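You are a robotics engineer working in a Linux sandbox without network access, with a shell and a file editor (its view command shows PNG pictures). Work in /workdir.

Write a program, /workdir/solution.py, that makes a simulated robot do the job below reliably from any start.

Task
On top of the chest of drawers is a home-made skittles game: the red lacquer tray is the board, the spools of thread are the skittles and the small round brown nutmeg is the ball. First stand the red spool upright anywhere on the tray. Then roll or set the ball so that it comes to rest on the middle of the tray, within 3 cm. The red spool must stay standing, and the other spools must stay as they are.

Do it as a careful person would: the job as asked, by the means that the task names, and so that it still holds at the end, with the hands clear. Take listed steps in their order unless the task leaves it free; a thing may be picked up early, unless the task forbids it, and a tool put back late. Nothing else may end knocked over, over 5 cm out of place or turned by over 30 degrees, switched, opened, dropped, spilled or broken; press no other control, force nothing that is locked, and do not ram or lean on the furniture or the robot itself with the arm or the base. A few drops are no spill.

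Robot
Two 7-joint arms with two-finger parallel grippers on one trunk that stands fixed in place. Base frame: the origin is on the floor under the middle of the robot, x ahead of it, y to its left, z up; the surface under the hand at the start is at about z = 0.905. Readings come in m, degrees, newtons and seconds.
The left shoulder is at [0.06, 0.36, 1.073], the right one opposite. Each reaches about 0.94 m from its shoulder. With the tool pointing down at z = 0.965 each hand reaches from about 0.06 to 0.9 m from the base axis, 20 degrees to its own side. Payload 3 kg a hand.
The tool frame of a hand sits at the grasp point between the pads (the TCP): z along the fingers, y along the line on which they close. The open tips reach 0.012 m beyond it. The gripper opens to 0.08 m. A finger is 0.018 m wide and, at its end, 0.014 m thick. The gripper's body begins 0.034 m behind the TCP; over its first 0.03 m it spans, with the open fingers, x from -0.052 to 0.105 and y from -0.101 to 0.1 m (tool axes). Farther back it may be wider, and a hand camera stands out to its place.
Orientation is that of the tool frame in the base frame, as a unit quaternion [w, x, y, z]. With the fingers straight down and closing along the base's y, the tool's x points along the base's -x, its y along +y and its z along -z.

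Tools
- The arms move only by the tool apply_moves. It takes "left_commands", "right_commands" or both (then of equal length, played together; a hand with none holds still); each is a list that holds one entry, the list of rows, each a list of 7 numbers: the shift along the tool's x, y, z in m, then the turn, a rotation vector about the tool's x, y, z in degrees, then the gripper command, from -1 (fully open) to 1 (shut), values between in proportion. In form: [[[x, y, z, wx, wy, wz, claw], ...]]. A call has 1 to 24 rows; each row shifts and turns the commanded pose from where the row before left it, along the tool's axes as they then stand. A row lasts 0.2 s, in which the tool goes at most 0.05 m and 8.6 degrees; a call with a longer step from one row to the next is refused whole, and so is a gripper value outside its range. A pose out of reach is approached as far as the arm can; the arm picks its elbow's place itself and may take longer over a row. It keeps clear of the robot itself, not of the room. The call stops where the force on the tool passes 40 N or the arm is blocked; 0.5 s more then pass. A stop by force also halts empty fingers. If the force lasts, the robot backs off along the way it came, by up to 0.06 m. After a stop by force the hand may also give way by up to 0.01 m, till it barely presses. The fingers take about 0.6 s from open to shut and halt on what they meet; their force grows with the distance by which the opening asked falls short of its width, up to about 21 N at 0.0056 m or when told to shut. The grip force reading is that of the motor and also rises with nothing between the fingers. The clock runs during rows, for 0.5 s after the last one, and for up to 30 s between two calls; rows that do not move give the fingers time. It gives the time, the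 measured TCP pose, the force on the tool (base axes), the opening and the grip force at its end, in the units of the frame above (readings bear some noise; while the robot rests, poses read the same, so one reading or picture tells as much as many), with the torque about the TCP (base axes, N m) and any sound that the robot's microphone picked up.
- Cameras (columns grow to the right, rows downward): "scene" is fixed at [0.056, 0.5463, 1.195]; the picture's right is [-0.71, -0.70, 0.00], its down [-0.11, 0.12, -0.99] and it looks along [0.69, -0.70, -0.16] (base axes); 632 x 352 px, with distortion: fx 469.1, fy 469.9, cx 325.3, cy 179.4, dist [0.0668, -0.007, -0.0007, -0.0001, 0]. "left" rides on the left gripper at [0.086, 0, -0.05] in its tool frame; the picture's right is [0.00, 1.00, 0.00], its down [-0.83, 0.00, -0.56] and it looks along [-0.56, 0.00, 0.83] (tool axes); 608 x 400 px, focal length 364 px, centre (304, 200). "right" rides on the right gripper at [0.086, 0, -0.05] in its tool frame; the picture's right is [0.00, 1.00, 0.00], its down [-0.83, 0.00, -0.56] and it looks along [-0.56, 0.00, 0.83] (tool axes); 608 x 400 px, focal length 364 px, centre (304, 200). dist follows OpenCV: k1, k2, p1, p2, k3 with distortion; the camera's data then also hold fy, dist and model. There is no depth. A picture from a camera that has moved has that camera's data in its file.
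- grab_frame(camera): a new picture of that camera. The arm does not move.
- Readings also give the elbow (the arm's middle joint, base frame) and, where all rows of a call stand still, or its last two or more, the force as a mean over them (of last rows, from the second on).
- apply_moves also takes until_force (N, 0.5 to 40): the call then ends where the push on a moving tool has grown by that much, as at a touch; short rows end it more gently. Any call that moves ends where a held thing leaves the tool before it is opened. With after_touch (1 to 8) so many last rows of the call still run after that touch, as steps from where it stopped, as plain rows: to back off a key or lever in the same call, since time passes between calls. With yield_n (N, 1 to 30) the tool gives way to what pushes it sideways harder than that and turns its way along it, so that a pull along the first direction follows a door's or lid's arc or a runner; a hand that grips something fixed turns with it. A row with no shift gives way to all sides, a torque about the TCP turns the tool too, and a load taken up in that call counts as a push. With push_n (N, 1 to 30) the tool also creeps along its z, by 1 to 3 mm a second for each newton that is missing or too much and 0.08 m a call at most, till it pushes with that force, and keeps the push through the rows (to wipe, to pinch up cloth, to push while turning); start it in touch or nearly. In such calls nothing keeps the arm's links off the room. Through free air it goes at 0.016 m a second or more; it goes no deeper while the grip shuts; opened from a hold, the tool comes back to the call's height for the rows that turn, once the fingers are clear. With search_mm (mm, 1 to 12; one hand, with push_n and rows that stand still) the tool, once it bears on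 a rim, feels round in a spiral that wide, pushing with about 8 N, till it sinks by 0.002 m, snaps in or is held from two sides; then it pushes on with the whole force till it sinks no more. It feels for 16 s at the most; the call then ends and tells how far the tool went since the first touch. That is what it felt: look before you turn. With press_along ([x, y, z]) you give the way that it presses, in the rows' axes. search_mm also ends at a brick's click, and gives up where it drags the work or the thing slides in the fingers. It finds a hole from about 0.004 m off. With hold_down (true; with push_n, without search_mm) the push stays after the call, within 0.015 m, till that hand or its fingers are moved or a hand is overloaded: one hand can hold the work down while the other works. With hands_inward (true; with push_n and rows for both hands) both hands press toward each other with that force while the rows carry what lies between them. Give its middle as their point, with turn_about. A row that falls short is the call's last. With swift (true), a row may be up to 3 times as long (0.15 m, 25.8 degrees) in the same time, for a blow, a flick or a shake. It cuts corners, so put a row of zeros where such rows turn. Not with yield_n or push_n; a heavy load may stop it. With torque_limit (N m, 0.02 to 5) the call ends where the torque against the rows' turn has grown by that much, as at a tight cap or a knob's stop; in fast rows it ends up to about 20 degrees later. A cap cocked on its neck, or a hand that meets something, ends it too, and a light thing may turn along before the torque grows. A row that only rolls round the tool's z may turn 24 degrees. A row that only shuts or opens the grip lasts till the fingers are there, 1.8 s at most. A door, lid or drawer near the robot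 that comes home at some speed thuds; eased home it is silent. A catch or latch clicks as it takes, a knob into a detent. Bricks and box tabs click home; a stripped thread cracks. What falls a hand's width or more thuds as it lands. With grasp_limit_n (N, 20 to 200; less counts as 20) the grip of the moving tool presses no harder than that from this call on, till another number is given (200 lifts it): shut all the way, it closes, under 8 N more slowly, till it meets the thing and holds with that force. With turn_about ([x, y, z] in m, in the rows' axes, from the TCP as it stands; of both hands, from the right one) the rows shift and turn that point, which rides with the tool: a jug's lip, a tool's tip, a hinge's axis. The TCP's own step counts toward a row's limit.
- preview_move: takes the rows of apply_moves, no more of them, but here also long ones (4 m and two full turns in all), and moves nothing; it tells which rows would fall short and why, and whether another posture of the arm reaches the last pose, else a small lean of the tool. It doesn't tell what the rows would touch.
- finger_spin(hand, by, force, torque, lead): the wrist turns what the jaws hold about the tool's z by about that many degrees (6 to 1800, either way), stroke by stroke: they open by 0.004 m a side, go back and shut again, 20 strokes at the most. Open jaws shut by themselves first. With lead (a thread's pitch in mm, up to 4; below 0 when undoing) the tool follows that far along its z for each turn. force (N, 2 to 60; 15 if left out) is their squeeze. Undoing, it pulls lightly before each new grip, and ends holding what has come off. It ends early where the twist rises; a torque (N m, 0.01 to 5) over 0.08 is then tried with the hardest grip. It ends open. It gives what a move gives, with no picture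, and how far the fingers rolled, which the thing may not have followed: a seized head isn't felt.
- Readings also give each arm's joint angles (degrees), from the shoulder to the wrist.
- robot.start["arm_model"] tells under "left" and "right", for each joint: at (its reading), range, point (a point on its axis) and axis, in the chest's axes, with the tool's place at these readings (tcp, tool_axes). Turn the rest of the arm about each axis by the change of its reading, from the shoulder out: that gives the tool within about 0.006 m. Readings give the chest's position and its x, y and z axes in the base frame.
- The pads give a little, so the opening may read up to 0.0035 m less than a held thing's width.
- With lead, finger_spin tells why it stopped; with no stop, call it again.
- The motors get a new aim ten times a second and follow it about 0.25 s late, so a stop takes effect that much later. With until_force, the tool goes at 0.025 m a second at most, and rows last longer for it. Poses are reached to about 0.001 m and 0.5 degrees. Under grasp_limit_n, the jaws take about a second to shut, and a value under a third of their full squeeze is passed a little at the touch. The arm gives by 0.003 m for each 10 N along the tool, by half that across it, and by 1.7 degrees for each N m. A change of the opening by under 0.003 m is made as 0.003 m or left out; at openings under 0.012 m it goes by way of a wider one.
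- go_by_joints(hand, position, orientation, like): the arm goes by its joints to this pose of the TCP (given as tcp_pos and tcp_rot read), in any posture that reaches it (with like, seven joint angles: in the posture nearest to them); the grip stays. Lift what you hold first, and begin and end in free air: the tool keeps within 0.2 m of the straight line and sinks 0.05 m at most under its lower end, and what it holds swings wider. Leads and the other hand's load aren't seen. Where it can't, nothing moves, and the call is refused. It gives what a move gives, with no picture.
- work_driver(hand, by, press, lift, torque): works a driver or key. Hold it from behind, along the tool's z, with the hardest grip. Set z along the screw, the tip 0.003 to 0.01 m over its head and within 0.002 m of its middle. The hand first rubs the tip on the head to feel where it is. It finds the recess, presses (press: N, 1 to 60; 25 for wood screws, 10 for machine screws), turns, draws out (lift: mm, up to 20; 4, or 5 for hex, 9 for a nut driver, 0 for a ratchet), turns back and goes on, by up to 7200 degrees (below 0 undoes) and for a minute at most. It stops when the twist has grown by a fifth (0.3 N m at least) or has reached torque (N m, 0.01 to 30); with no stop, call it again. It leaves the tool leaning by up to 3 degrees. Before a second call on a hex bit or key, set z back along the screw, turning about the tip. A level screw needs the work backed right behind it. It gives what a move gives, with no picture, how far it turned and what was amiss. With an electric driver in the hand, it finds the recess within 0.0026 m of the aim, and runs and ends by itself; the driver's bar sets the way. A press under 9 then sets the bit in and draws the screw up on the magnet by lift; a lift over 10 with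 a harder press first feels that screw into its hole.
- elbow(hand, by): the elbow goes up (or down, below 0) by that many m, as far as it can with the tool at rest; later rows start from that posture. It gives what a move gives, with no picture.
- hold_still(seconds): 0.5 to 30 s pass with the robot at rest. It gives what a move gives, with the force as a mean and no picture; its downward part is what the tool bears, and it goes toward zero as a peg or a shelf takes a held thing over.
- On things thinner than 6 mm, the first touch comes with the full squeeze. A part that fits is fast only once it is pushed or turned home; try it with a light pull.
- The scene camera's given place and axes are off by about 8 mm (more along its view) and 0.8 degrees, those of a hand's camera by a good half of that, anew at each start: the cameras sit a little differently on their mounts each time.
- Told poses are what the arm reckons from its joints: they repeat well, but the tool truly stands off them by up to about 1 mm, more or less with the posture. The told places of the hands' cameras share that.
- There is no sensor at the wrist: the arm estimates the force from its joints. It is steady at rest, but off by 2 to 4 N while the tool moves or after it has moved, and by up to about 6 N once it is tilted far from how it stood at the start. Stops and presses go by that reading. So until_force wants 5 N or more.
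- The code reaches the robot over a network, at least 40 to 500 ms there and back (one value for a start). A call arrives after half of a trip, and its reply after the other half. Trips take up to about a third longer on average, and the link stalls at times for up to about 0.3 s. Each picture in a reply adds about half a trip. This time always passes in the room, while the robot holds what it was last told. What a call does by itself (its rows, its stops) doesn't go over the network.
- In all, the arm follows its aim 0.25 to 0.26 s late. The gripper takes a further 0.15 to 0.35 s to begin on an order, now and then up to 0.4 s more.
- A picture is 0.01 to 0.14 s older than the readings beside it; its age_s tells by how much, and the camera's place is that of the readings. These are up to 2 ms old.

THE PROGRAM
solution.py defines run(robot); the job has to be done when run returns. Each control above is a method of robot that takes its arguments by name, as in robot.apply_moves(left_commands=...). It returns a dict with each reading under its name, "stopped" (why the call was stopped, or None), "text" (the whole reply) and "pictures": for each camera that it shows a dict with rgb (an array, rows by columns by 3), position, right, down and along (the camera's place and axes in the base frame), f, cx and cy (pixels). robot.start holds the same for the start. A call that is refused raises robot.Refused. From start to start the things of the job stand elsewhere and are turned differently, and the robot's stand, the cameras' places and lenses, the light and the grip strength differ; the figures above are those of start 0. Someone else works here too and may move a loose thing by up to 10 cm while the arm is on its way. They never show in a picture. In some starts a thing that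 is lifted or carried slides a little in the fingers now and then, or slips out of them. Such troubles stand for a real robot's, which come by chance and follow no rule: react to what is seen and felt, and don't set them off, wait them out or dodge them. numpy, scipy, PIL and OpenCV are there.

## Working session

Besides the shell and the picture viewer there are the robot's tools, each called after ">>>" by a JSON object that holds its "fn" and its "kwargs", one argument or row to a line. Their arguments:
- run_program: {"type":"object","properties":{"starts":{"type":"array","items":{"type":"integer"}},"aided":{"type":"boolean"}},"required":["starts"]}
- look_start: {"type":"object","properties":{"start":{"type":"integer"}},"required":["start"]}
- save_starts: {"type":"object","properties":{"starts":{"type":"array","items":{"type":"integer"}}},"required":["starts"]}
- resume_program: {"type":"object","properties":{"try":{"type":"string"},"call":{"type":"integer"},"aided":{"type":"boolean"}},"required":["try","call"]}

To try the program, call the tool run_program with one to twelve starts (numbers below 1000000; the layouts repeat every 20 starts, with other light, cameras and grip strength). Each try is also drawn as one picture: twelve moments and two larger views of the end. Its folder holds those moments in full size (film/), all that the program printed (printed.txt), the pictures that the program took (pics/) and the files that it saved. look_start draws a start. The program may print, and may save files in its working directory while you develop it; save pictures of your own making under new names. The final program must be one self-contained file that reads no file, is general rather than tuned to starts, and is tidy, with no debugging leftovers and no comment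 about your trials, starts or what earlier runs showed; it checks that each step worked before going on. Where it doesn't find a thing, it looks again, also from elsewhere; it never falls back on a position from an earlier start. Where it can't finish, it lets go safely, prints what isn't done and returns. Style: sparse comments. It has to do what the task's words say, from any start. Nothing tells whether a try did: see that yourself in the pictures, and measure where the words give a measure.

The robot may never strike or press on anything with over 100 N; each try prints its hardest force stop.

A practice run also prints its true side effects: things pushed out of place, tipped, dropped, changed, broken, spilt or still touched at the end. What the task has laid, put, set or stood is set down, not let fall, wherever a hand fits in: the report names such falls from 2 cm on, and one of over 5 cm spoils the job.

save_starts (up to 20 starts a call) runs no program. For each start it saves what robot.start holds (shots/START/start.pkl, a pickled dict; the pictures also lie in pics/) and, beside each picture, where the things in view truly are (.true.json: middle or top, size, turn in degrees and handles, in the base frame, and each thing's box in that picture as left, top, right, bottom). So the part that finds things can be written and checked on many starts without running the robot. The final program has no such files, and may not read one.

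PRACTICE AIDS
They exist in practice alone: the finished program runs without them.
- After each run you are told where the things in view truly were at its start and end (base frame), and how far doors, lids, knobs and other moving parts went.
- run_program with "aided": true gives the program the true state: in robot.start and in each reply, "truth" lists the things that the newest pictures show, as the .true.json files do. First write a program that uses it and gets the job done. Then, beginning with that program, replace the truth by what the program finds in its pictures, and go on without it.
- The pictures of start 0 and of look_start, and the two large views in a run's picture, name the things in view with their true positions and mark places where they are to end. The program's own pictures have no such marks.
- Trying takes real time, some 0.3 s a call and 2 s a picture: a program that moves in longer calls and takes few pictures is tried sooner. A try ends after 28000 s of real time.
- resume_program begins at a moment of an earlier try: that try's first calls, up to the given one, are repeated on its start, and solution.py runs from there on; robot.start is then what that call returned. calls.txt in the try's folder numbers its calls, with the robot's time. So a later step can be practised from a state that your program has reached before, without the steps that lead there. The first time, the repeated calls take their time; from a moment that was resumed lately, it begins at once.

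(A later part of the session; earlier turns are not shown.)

View /workdir/runs/029_start403/film.png

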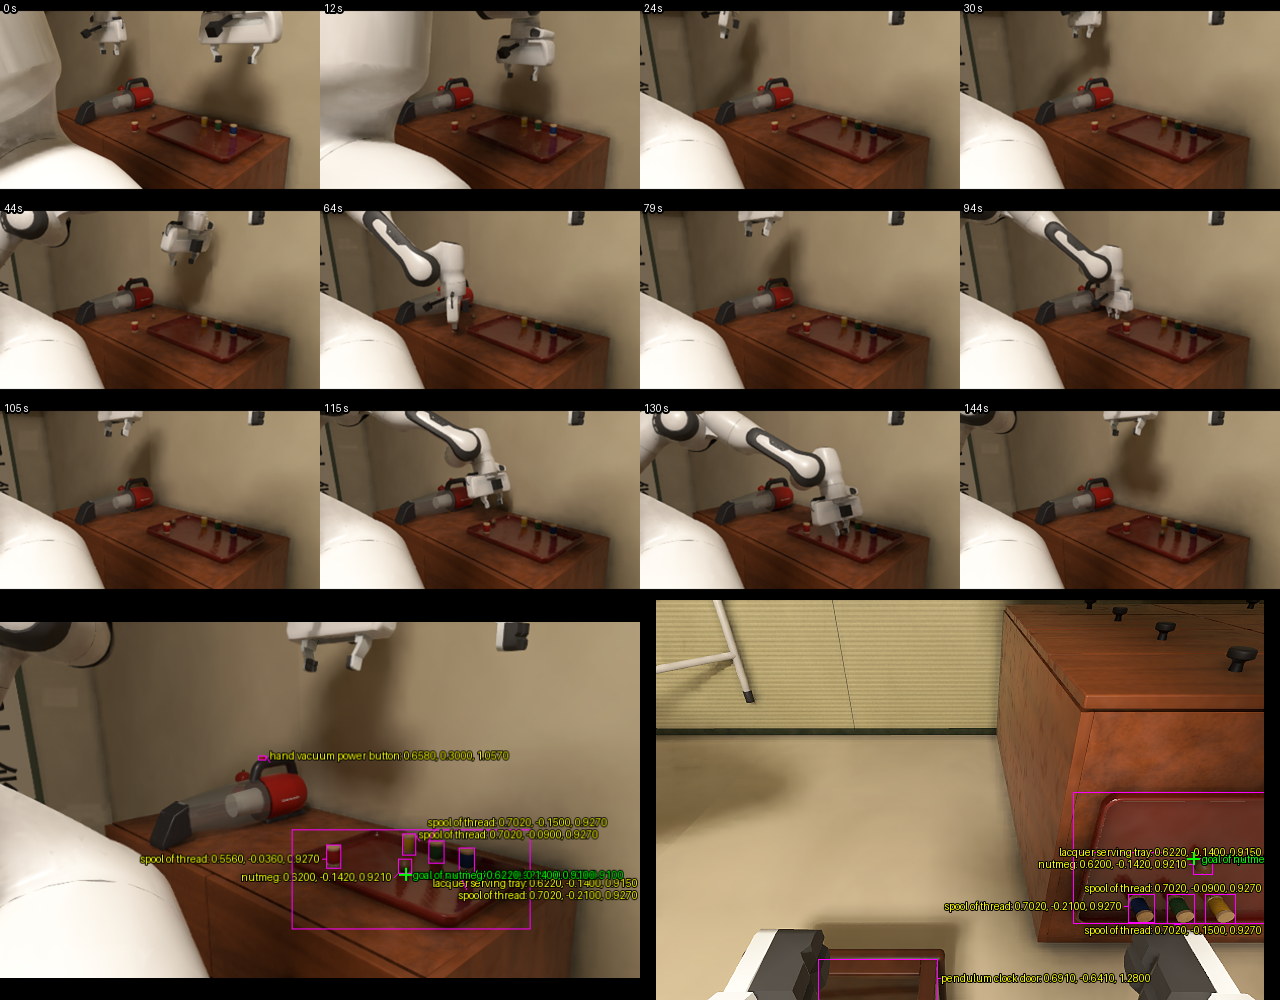

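>>> {"fn": "run_program", "kwargs": {
  "starts": [509,510,511,512,513,514,515,516,517,518]
}}

```text
start 509: the program ran to its end; ended at 104 s after 52 calls; force stops 0; side effects: none; picture: runs/030_start509/film.png
truly, at the start (base frame, m): spool of thread middle [0.585, 0.154, 0.922], turned 4.0 degrees; tray top [0.58, -0.091, 0.91], turned 90.0 degrees; nutmeg middle [0.481, 0.146, 0.916], turned -5.0 degrees; hand vacuum power button middle [0.658, 0.3, 1.057], slid to -0.0 (shut 0.0, open 0.002); spool of thread middle [0.66, -0.161, 0.927], turned 0.0 degrees; spool of thread middle [0.66, -0.101, 0.927], turned 0.0 degrees; hand vacuum middle [0.578, 0.3, 0.98], turned 0.0 degrees; lacquer serving tray middle [0.58, -0.091, 0.915], turned 90.0 degrees; spool of thread middle [0.66, -0.041, 0.927], turned 0.0 degrees; lucky gourd ornament middle [0.72, 0.47, 0.95], turned -90.0 degrees; chest towel drawer middle [0.531, -0.122, 0.779], slid to -0.0 (shut 0.0, open 0.302); chest origami drawer middle [0.531, 0.322, 0.779], slid to 0.0 (shut 0.0, open 0.302)
truly, at the end (base frame, m): spool of thread middle [0.644, 0.014, 0.927], turned -86.0 degrees; tray top [0.58, -0.091, 0.91], turned 90.0 degrees; nutmeg middle [0.579, -0.09, 0.921], turned -3.0 degrees; lacquer serving tray middle [0.58, -0.091, 0.915], turned 90.0 degrees; spool of thread middle [0.66, -0.041, 0.927], turned 0.0 degrees; spool of thread middle [0.66, -0.101, 0.927], turned 0.0 degrees; spool of thread middle [0.66, -0.161, 0.927], turned 0.0 degrees; pendulum clock door middle [0.691, -0.641, 1.28], turned to 0.0 degrees (shut 0.0, open 100.0); hand vacuum power button middle [0.658, 0.3, 1.057], slid to -0.0 (shut 0.0, open 0.002)
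truly, parts that move: hand vacuum power button slides from 0 (shut) to 2 (open) mm: -0 at the start, -0 to -0 on the way, -0 at the end; chest towel drawer slides from 0 (shut) to 302 (open) mm: -0 at the start, -0 to -0 on the way, -0 at the end; chest origami drawer slides from 0 (shut) to 302 (open) mm: 0 at the start, 0 to 0 on the way, 0 at the end; chest sock drawer slides from 0 (shut) to 302 (open) mm: -0 at the start, -0 to -0 on the way, -0 at the end; chest shirt drawer slides from 0 (shut) to 302 (open) mm: 0 at the start, 0 to 0 on the way, 0 at the end; pendulum clock door turns from 0 (shut) to 100 (open) degrees: 0 at the start, 0 to 0 on the way, 0 at the end

start 510: the program ran to its end; ended at 119 s after 70 calls; force stops 0; side effects: none; picture: runs/030_start510/film.png
truly, at the start (base frame, m): spool of thread middle [0.396, 0.058, 0.922], turned -37.0 degrees; tray top [0.591, -0.09, 0.91], turned 90.0 degrees; nutmeg middle [0.583, 0.182, 0.916], turned -40.0 degrees; hand vacuum power button middle [0.608, 0.35, 1.057], slid to -0.0 (shut 0.0, open 0.002); hand vacuum middle [0.528, 0.35, 0.98], turned 0.0 degrees; spool of thread middle [0.671, -0.16, 0.927], turned 0.0 degrees; lucky gourd ornament middle [0.67, 0.52, 0.95], turned -90.0 degrees; spool of thread middle [0.671, -0.1, 0.927], turned 0.0 degrees; lacquer serving tray middle [0.591, -0.09, 0.915], turned 90.0 degrees; spool of thread middle [0.671, -0.04, 0.927], turned 0.0 degrees; chest origami drawer middle [0.481, 0.372, 0.779], slid to 0.0 (shut 0.0, open 0.302); pendulum clock door middle [0.641, -0.591, 1.28], turned to 0.0 degrees (shut 0.0, open 100.0); chest towel drawer middle [0.481, -0.072, 0.779], slid to -0.0 (shut 0.0, open 0.302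)
truly, at the end (base frame, m): spool of thread middle [0.526, 0.015, 0.927], turned -6.0 degrees; tray top [0.591, -0.09, 0.91], turned 90.0 degrees; nutmeg middle [0.591, -0.09, 0.921], turned 7.0 degrees; pendulum clock door middle [0.641, -0.591, 1.28], turned to 0.0 degrees (shut 0.0, open 100.0); lacquer serving tray middle [0.591, -0.09, 0.915], turned 90.0 degrees; spool of thread middle [0.671, -0.04, 0.927], turned 0.0 degrees; spool of thread middle [0.671, -0.1, 0.927], turned 0.0 degrees; spool of thread middle [0.671, -0.16, 0.927], turned 0.0 degrees
truly, parts that move: hand vacuum power button slides from 0 (shut) to 2 (open) mm: -0 at the start, -0 to -0 on the way, -0 at the end; chest origami drawer slides from 0 (shut) to 302 (open) mm: 0 at the start, 0 to 0 on the way, 0 at the end; pendulum clock door turns from 0 (shut) to 100 (open) degrees: 0 at the start, 0 to 0 on the way, 0 at the end; chest towel drawer slides from 0 (shut) to 302 (open) mm: -0 at the start, -0 to -0 on the way, -0 at the end; chest shirt drawer slides from 0 (shut) to 302 (open) mm: 0 at the start, 0 to 0 on the way, 0 at the end

start 511: the program ran to its end; ended at 105 s after 54 calls; force stops 0; side effects: none; picture: runs/030_start511/film.png
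truly, at the start (base frame, m): spool of thread middle [0.535, 0.157, 0.922], turned -138.0 degrees; tray top [0.58, -0.039, 0.91], turned 90.0 degrees; nutmeg middle [0.483, 0.155, 0.916], turned 116.0 degrees; hand vacuum power button middle [0.658, 0.3, 1.057], slid to -0.0 (shut 0.0, open 0.002); spool of thread middle [0.66, -0.109, 0.927], turned 0.0 degrees; spool of thread middle [0.66, -0.049, 0.927], turned 0.0 degrees; lacquer serving tray middle [0.58, -0.039, 0.915], turned 90.0 degrees; hand vacuum middle [0.578, 0.3, 0.98], turned 0.0 degrees; spool of thread middle [0.66, 0.011, 0.927], turned 0.0 degrees; lucky gourd ornament middle [0.72, 0.47, 0.95], turned -90.0 degrees; chest towel drawer middle [0.531, -0.122, 0.779], slid to -0.0 (shut 0.0, open 0.302); chest origami drawer middle [0.531, 0.322, 0.779], slid to 0.0 (shut 0.0, open 0.302)
truly, at the end (base frame, m): spool of thread middle [0.644, 0.066, 0.927], turned -98.0 degrees; tray top [0.58, -0.039, 0.91], turned 90.0 degrees; nutmeg middle [0.58, -0.037, 0.921], turned 113.0 degrees; spool of thread middle [0.66, -0.109, 0.927], turned 0.0 degrees; spool of thread middle [0.66, -0.049, 0.927], turned 0.0 degrees; lacquer serving tray middle [0.58, -0.039, 0.915], turned 90.0 degrees; spool of thread middle [0.66, 0.011, 0.927], turned 0.0 degrees; hand vacuum power button middle [0.658, 0.3, 1.057], slid to -0.0 (shut 0.0, open 0.002); hand vacuum middle [0.578, 0.3, 0.98], turned 0.0 degrees
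truly, parts that move: hand vacuum power button slides from 0 (shut) to 2 (open) mm: -0 at the start, -0 to -0 on the way, -0 at the end; chest towel drawer slides from 0 (shut) to 302 (open) mm: -0 at the start, -0 to -0 on the way, -0 at the end; chest origami drawer slides from 0 (shut) to 302 (open) mm: 0 at the start, 0 to 0 on the way, 0 at the end; pendulum clock door turns from 0 (shut) to 100 (open) degrees: 0 at the start, 0 to 0 on the way, 0 at the end; chest shirt drawer slides from 0 (shut) to 302 (open) mm: 0 at the start, 0 to 0 on the way, 0 at the end

start 512: the program ran to its end; ended at 90 s after 52 calls; force stops 0; side effects: none; picture: runs/030_start512/film.png
truly, at the start (base frame, m): spool of thread middle [0.637, 0.176, 0.922], turned -164.0 degrees; tray top [0.562, -0.09, 0.91], turned 90.0 degrees; nutmeg middle [0.558, 0.103, 0.916], turned -114.0 degrees; hand vacuum power button middle [0.608, 0.35, 1.057], slid to -0.0 (shut 0.0, open 0.002); hand vacuum middle [0.528, 0.35, 0.98], turned 0.0 degrees; spool of thread middle [0.642, -0.16, 0.927], turned 0.0 degrees; spool of thread middle [0.642, -0.1, 0.927], turned 0.0 degrees; lacquer serving tray middle [0.562, -0.09, 0.915], turned 90.0 degrees; spool of thread middle [0.642, -0.04, 0.927], turned 0.0 degrees; lucky gourd ornament middle [0.67, 0.52, 0.95], turned -90.0 degrees; chest towel drawer middle [0.481, -0.072, 0.779], slid to -0.0 (shut 0.0, open 0.302); chest origami drawer middle [0.481, 0.372, 0.779], slid to 0.0 (shut 0.0, open 0.302); pendulum clock door middle [0.641, -0.591, 1.28], turned to 0.0 degrees (shut 0.0, open 100.0)
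truly, at the end (base frame, m): spool of thread middle [0.627, 0.014, 0.927], turned -164.0 degrees; tray top [0.562, -0.09, 0.91], turned 90.0 degrees; nutmeg middle [0.562, -0.091, 0.921], turned -112.0 degrees; pendulum clock door middle [0.641, -0.591, 1.28], turned to 0.0 degrees (shut 0.0, open 100.0); spool of thread middle [0.642, -0.04, 0.927], turned 0.0 degrees; spool of thread middle [0.642, -0.1, 0.927], turned 0.0 degrees; lacquer serving tray middle [0.562, -0.09, 0.915], turned 90.0 degrees; spool of thread middle [0.642, -0.16, 0.927], turned 0.0 degrees
truly, parts that move: hand vacuum power button slides from 0 (shut) to 2 (open) mm: -0 at the start, -0 to -0 on the way, -0 at the end; chest towel drawer slides from 0 (shut) to 302 (open) mm: -0 at the start, -0 to -0 on the way, -0 at the end; chest origami drawer slides from 0 (shut) to 302 (open) mm: 0 at the start, 0 to 0 on the way, 0 at the end; pendulum clock door turns from 0 (shut) to 100 (open) degrees: 0 at the start, 0 to 0 on the way, 0 at the end; chest shirt drawer slides from 0 (shut) to 302 (open) mm: 0 at the start, 0 to 0 on the way, 0 at the end

start 513: the program ran to its end; ended at 110 s after 59 calls; force stops 0; side effects: none; picture: runs/030_start513/film.png
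truly, at the start (base frame, m): spool of thread middle [0.469, 0.09, 0.922], turned -143.0 degrees; tray top [0.661, -0.14, 0.91], turned 90.0 degrees; nutmeg middle [0.541, 0.155, 0.916], turned 83.0 degrees; hand vacuum power button middle [0.658, 0.3, 1.057], slid to -0.0 (shut 0.0, open 0.002); hand vacuum middle [0.578, 0.3, 0.98], turned 0.0 degrees; lacquer serving tray middle [0.661, -0.14, 0.915], turned 90.0 degrees; spool of thread middle [0.741, -0.21, 0.927], turned 0.0 degrees; spool of thread middle [0.741, -0.15, 0.927], turned 0.0 degrees; chest towel drawer middle [0.531, -0.122, 0.779], slid to -0.0 (shut 0.0, open 0.302); spool of thread middle [0.741, -0.09, 0.927], turned 0.0 degrees; chest origami drawer middle [0.531, 0.322, 0.779], slid to 0.0 (shut 0.0, open 0.302); lucky gourd ornament middle [0.72, 0.47, 0.95], turned -90.0 degrees
truly, at the end (base frame, m): spool of thread middle [0.726, -0.035, 0.927], turned -143.0 degrees; tray top [0.661, -0.14, 0.91], turned 90.0 degrees; nutmeg middle [0.659, -0.138, 0.921], turned 79.0 degrees; lacquer serving tray middle [0.661, -0.14, 0.915], turned 90.0 degrees; spool of thread middle [0.741, -0.09, 0.927], turned 0.0 degrees; spool of thread middle [0.741, -0.15, 0.927], turned 0.0 degrees; spool of thread middle [0.741, -0.21, 0.927], turned 0.0 degrees; hand vacuum power button middle [0.658, 0.3, 1.057], slid to -0.0 (shut 0.0, open 0.002); hand vacuum middle [0.578, 0.3, 0.98], turned 0.0 degrees
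truly, parts that move: hand vacuum power button slides from 0 (shut) to 2 (open) mm: -0 at the start, -0 to -0 on the way, -0 at the end; chest towel drawer slides from 0 (shut) to 302 (open) mm: -0 at the start, -0 to -0 on the way, -0 at the end; chest origami drawer slides from 0 (shut) to 302 (open) mm: 0 at the start, 0 to 0 on the way, 0 at the end; pendulum clock door turns from 0 (shut) to 100 (open) degrees: 0 at the start, 0 to 0 on the way, 0 at the end; chest shirt drawer slides from 0 (shut) to 302 (open) mm: 0 at the start, 0 to 0 on the way, 0 at the end

start 514: the program ran to its end; ended at 145 s after 77 calls; force stops 0; side effects: none; picture: runs/030_start514/film.png
truly, at the start (base frame, m): spool of thread middle [0.528, 0.165, 0.922], turned -30.0 degrees; tray top [0.58, -0.15, 0.91], turned 90.0 degrees; nutmeg middle [0.613, 0.207, 0.916], turned 107.0 degrees; hand vacuum power button middle [0.658, 0.35, 1.057], slid to -0.0 (shut 0.0, open 0.002); hand vacuum middle [0.578, 0.35, 0.98], turned 0.0 degrees; lacquer serving tray middle [0.58, -0.15, 0.915], turned 90.0 degrees; spool of thread middle [0.66, -0.22, 0.927], turned 0.0 degrees; spool of thread middle [0.66, -0.16, 0.927], turned 0.0 degrees; lucky gourd ornament middle [0.72, 0.52, 0.95], turned -90.0 degrees; spool of thread middle [0.66, -0.1, 0.927], turned 0.0 degrees; chest origami drawer middle [0.531, 0.372, 0.779], slid to 0.0 (shut 0.0, open 0.302); pendulum clock door middle [0.691, -0.591, 1.28], turned to 0.0 degrees (shut 0.0, open 100.0); chest towel drawer middle [0.531, -0.072, 0.779], slid to -0.0 (shut 0.0, open 0.302)
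truly, at the end (base frame, m): spool of thread middle [0.515, -0.044, 0.927], turned -30.0 degrees; tray top [0.58, -0.15, 0.91], turned 90.0 degrees; nutmeg middle [0.578, -0.149, 0.921], turned 95.0 degrees; spool of thread middle [0.66, -0.1, 0.927], turned 0.0 degrees; lacquer serving tray middle [0.58, -0.15, 0.915], turned 90.0 degrees; spool of thread middle [0.66, -0.16, 0.927], turned 0.0 degrees; pendulum clock door middle [0.691, -0.591, 1.28], turned to 0.0 degrees (shut 0.0, open 100.0); spool of thread middle [0.66, -0.22, 0.927], turned 0.0 degrees; pendulum clock winding crank middle [0.748, -0.62, 1.275], turned to 0.0 degrees (shut 0.0, open 360.0)
truly, parts that move: hand vacuum power button slides from 0 (shut) to 2 (open) mm: -0 at the start, -0 to -0 on the way, -0 at the end; chest origami drawer slides from 0 (shut) to 302 (open) mm: 0 at the start, 0 to 0 on the way, 0 at the end; pendulum clock door turns from 0 (shut) to 100 (open) degrees: 0 at the start, 0 to 0 on the way, 0 at the end; chest towel drawer slides from 0 (shut) to 302 (open) mm: -0 at the start, -0 to -0 on the way, -0 at the end; chest shirt drawer slides from 0 (shut) to 302 (open) mm: 0 at the start, 0 to 0 on the way, 0 at the end; pendulum clock winding crank turns from 0 (shut) to 360 (open) degrees: 0 at the start, 0 to 0 on the way, 0 at the end

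start 515: the program ran to its end; ended at 102 s after 54 calls; force stops 0; side effects: none; picture: runs/030_start515/film.png
truly, at the start (base frame, m): spool of thread middle [0.597, 0.159, 0.922], turned 152.0 degrees; tray top [0.58, -0.04, 0.91], turned 90.0 degrees; nutmeg middle [0.54, 0.154, 0.916], turned -93.0 degrees; hand vacuum power button middle [0.658, 0.3, 1.057], slid to -0.0 (shut 0.0, open 0.002); hand vacuum middle [0.578, 0.3, 0.98], turned 0.0 degrees; spool of thread middle [0.66, -0.11, 0.927], turned 0.0 degrees; spool of thread middle [0.66, -0.05, 0.927], turned 0.0 degrees; lacquer serving tray middle [0.58, -0.04, 0.915], turned 90.0 degrees; spool of thread middle [0.66, 0.01, 0.927], turned 0.0 degrees; lucky gourd ornament middle [0.72, 0.47, 0.95], turned -90.0 degrees; chest origami drawer middle [0.531, 0.322, 0.779], slid to 0.0 (shut 0.0, open 0.302)
truly, at the end (base frame, m): spool of thread middle [0.645, 0.067, 0.927], turned 52.0 degrees; tray top [0.58, -0.04, 0.91], turned 90.0 degrees; nutmeg middle [0.579, -0.039, 0.921], turned -93.0 degrees; spool of thread middle [0.66, -0.11, 0.927], turned 0.0 degrees; spool of thread middle [0.66, -0.05, 0.927], turned 0.0 degrees; lacquer serving tray middle [0.58, -0.04, 0.915], turned 90.0 degrees; spool of thread middle [0.66, 0.01, 0.927], turned 0.0 degrees; hand vacuum power button middle [0.658, 0.3, 1.057], slid to -0.0 (shut 0.0, open 0.002); hand vacuum middle [0.578, 0.3, 0.98], turned 0.0 degrees
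truly, parts that move: hand vacuum power button slides from 0 (shut) to 2 (open) mm: -0 at the start, -0 to -0 on the way, -0 at the end; chest origami drawer slides from 0 (shut) to 302 (open) mm: 0 at the start, 0 to 0 on the way, 0 at the end; chest towel drawer slides from 0 (shut) to 302 (open) mm: -0 at the start, -0 to -0 on the way, -0 at the end; chest sock drawer slides from 0 (shut) to 302 (open) mm: -0 at the start, -0 to -0 on the way, -0 at the end

start 516: the program ran to its end; ended at 98 s after 52 calls; force stops 0; side effects: none; picture: runs/030_start516/film.png
truly, at the start (base frame, m): spool of thread middle [0.511, 0.201, 0.922], turned -51.0 degrees; tray top [0.678, -0.09, 0.91], turned 90.0 degrees; nutmeg middle [0.593, 0.204, 0.916], turned -75.0 degrees; hand vacuum power button middle [0.658, 0.35, 1.057], slid to -0.0 (shut 0.0, open 0.002); hand vacuum middle [0.578, 0.35, 0.98], turned 0.0 degrees; lacquer serving tray middle [0.678, -0.09, 0.915], turned 90.0 degrees; spool of thread middle [0.758, -0.1, 0.927], turned 0.0 degrees; spool of thread middle [0.758, -0.16, 0.927], turned 0.0 degrees; lucky gourd ornament middle [0.72, 0.52, 0.95], turned -90.0 degrees; spool of thread middle [0.758, -0.04, 0.927], turned 0.0 degrees; chest origami drawer middle [0.531, 0.372, 0.779], slid to 0.0 (shut 0.0, open 0.302); chest towel drawer middle [0.531, -0.072, 0.779], slid to -0.0 (shut 0.0, open 0.302)
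truly, at the end (base frame, m): spool of thread middle [0.744, 0.015, 0.927], turned -94.0 degrees; tray top [0.678, -0.09, 0.91], turned 90.0 degrees; nutmeg middle [0.676, -0.089, 0.921], turned -96.0 degrees; pendulum clock door middle [0.691, -0.591, 1.28], turned to 0.0 degrees (shut 0.0, open 100.0); lacquer serving tray middle [0.678, -0.09, 0.915], turned 90.0 degrees; spool of thread middle [0.758, -0.04, 0.927], turned 0.0 degrees; spool of thread middle [0.758, -0.1, 0.927], turned 0.0 degrees; spool of thread middle [0.758, -0.16, 0.927], turned 0.0 degrees
truly, parts that move: hand vacuum power button slides from 0 (shut) to 2 (open) mm: -0 at the start, -0 to -0 on the way, -0 at the end; chest origami drawer slides from 0 (shut) to 302 (open) mm: 0 at the start, 0 to 0 on the way, 0 at the end; chest towel drawer slides from 0 (shut) to 302 (open) mm: -0 at the start, -0 to -0 on the way, -0 at the end; chest sock drawer slides from 0 (shut) to 302 (open) mm: -0 at the start, -0 to -0 on the way, -0 at the end; chest shirt drawer slides from 0 (shut) to 302 (open) mm: 0 at the start, 0 to 0 on the way, 0 at the end; pendulum clock door turns from 0 (shut) to 100 (open) degrees: 0 at the start, 0 to 0 on the way, 0 at the end

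start 517: the program ran to its end; ended at 92 s after 52 calls; force stops 0; side effects: none; picture: runs/030_start517/film.png
truly, at the start (base frame, m): spool of thread middle [0.625, 0.151, 0.922], turned 176.0 degrees; tray top [0.651, -0.14, 0.91], turned 90.0 degrees; nutmeg middle [0.624, 0.088, 0.916], turned -8.0 degrees; hand vacuum power button middle [0.658, 0.3, 1.057], slid to -0.0 (shut 0.0, open 0.002); hand vacuum middle [0.578, 0.3, 0.98], turned 0.0 degrees; lacquer serving tray middle [0.651, -0.14, 0.915], turned 90.0 degrees; spool of thread middle [0.731, -0.15, 0.927], turned 0.0 degrees; spool of thread middle [0.731, -0.21, 0.927], turned 0.0 degrees; spool of thread middle [0.731, -0.09, 0.927], turned 0.0 degrees; lucky gourd ornament middle [0.72, 0.47, 0.95], turned -90.0 degrees; chest towel drawer middle [0.531, -0.122, 0.779], slid to -0.0 (shut 0.0, open 0.302); chest origami drawer middle [0.531, 0.322, 0.779], slid to 0.0 (shut 0.0, open 0.302)
truly, at the end (base frame, m): spool of thread middle [0.585, -0.035, 0.927], turned 155.0 degrees; tray top [0.651, -0.14, 0.91], turned 90.0 degrees; nutmeg middle [0.65, -0.139, 0.921], turned -9.0 degrees; lacquer serving tray middle [0.651, -0.14, 0.915], turned 90.0 degrees; spool of thread middle [0.731, -0.09, 0.927], turned 0.0 degrees; pendulum clock door middle [0.691, -0.641, 1.28], turned to 0.0 degrees (shut 0.0, open 100.0); spool of thread middle [0.731, -0.15, 0.927], turned 0.0 degrees; spool of thread middle [0.731, -0.21, 0.927], turned 0.0 degrees; hand vacuum power button middle [0.658, 0.3, 1.057], slid to -0.0 (shut 0.0, open 0.002)
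truly, parts that move: hand vacuum power button slides from 0 (shut) to 2 (open) mm: -0 at the start, -0 to -0 on the way, -0 at the end; chest towel drawer slides from 0 (shut) to 302 (open) mm: -0 at the start, -0 to -0 on the way, -0 at the end; chest origami drawer slides from 0 (shut) to 302 (open) mm: 0 at the start, 0 to 0 on the way, 0 at the end; pendulum clock door turns from 0 (shut) to 100 (open) degrees: 0 at the start, 0 to 0 on the way, 0 at the end; chest shirt drawer slides from 0 (shut) to 302 (open) mm: 0 at the start, 0 to 0 on the way, 0 at the end

start 518: the program ran to its end; ended at 140 s after 65 calls; force stops 0; side effects: none; picture: runs/030_start518/film.png
truly, at the start (base frame, m): spool of thread middle [0.533, 0.099, 0.922], turned -153.0 degrees; tray top [0.64, -0.14, 0.91], turned 90.0 degrees; nutmeg middle [0.444, 0.091, 0.916], turned 76.0 degrees; lacquer serving tray middle [0.64, -0.14, 0.915], turned 90.0 degrees; hand vacuum power button middle [0.658, 0.3, 1.057], slid to -0.0 (shut 0.0, open 0.002); spool of thread middle [0.72, -0.21, 0.927], turned 0.0 degrees; spool of thread middle [0.72, -0.15, 0.927], turned 0.0 degrees; spool of thread middle [0.72, -0.09, 0.927], turned 0.0 degrees; hand vacuum middle [0.578, 0.3, 0.98], turned 0.0 degrees; chest towel drawer middle [0.531, -0.122, 0.779], slid to -0.0 (shut 0.0, open 0.302); chest origami drawer middle [0.531, 0.322, 0.779], slid to 0.0 (shut 0.0, open 0.302); lucky gourd ornament middle [0.72, 0.47, 0.95], turned -90.0 degrees
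truly, at the end (base frame, m): spool of thread middle [0.64, -0.036, 0.927], turned -153.0 degrees; tray top [0.64, -0.14, 0.91], turned 90.0 degrees; nutmeg middle [0.638, -0.14, 0.921], turned 74.0 degrees; lacquer serving tray middle [0.64, -0.14, 0.915], turned 90.0 degrees; spool of thread middle [0.72, -0.09, 0.927], turned 0.0 degrees; spool of thread middle [0.72, -0.15, 0.927], turned 0.0 degrees; spool of thread middle [0.72, -0.21, 0.927], turned 0.0 degrees; hand vacuum middle [0.578, 0.3, 0.98], turned 0.0 degrees
truly, parts that move: hand vacuum power button slides from 0 (shut) to 2 (open) mm: -0 at the start, -0 to -0 on the way, -0 at the end; chest towel drawer slides from 0 (shut) to 302 (open) mm: -0 at the start, -0 to -0 on the way, -0 at the end; chest origami drawer slides from 0 (shut) to 302 (open) mm: 0 at the start, 0 to 0 on the way, 0 at the end; pendulum clock door turns from 0 (shut) to 100 (open) degrees: 0 at the start, 0 to 0 on the way, 0 at the end; chest shirt drawer slides from 0 (shut) to 302 (open) mm: 0 at the start, 0 to 0 on the way, 0 at the end; chest sock drawer slides from 0 (shut) to 302 (open) mm: -0 at the start, -0 to -0 on the way, -0 at the end
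```

```bash
cd /workdir; for s in 509 510 511 512 513 514 515 516 517 518; do echo $s $(awk '{printf "%s", substr($4,1,1)}' runs/030_start$s/calls.txt) $(cat runs/030_start$s/printed.txt); done; cmp solution.py runs/030_start518/solution.py && echo same
```

```text
509 aagagagagaagagagagagagagagaaaaaaaaagagagaaaaaaaaagag
510 aagagagagaagagagagagagagagagagagaaaaaaaaagagagaaaahaagagagaaaaaaaaagag
511 aagagagagaagagagagagagagagaaaaaaaaagagaaagaaaaaaaaagag
512 aagagagagaagagagagagagagagaaaaaaaaagagagaaaaaaaaagag
513 aagagagagaagagagagagagagagaaaaaaaaagagagagagaagaaaaaaaaagag
514 aagagagagaagagagagagagagagaaaaaaaaagagagaaaaahaagagagaaaahaagagagaaaaaaaaagag
515 aagagagagaagagagagagagagaagaaaaaaaaagagaagaaaaaaaaagag
516 aagagagagaagagagagagagagagaaaaaaaaagagagaaaaaaaaagag
517 aagagagagaagagagagagagagagaaaaaaaaagagagaaaaaaaaagag
518 aagagagagaagagagagagagagagaaaaaaaaagagagagagagaagagagaaaaaaaaagag
same
```

```bash
cd /workdir && cmp solution.py final2.py && echo identical && python3 -m py_compile solution.py && echo compiles && wc -l solution.py && grep -nE "open\(|pickle|truth|np\.load|imread|imwrite|\.save\(" solution.py; grep -n "#" solution.py | head -40
```

```text
identical
compiles
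1031 solution.py
24:# ---------------------------------------------------------------- geometry
96:# ---------------------------------------------------------------- what is known of the scene
187:# ---------------------------------------------------------------- seeing
543:# ---------------------------------------------------------------- planning
550:# Grips: the opening, the thing's offset along the tool's x and y, and a bonus.
675:        # Where it can't be righted, it is first laid where there is room.
740:# ---------------------------------------------------------------- moving
815:# ---------------------------------------------------------------- the job
905:            # A spool falls top first, away from where it stood.
```

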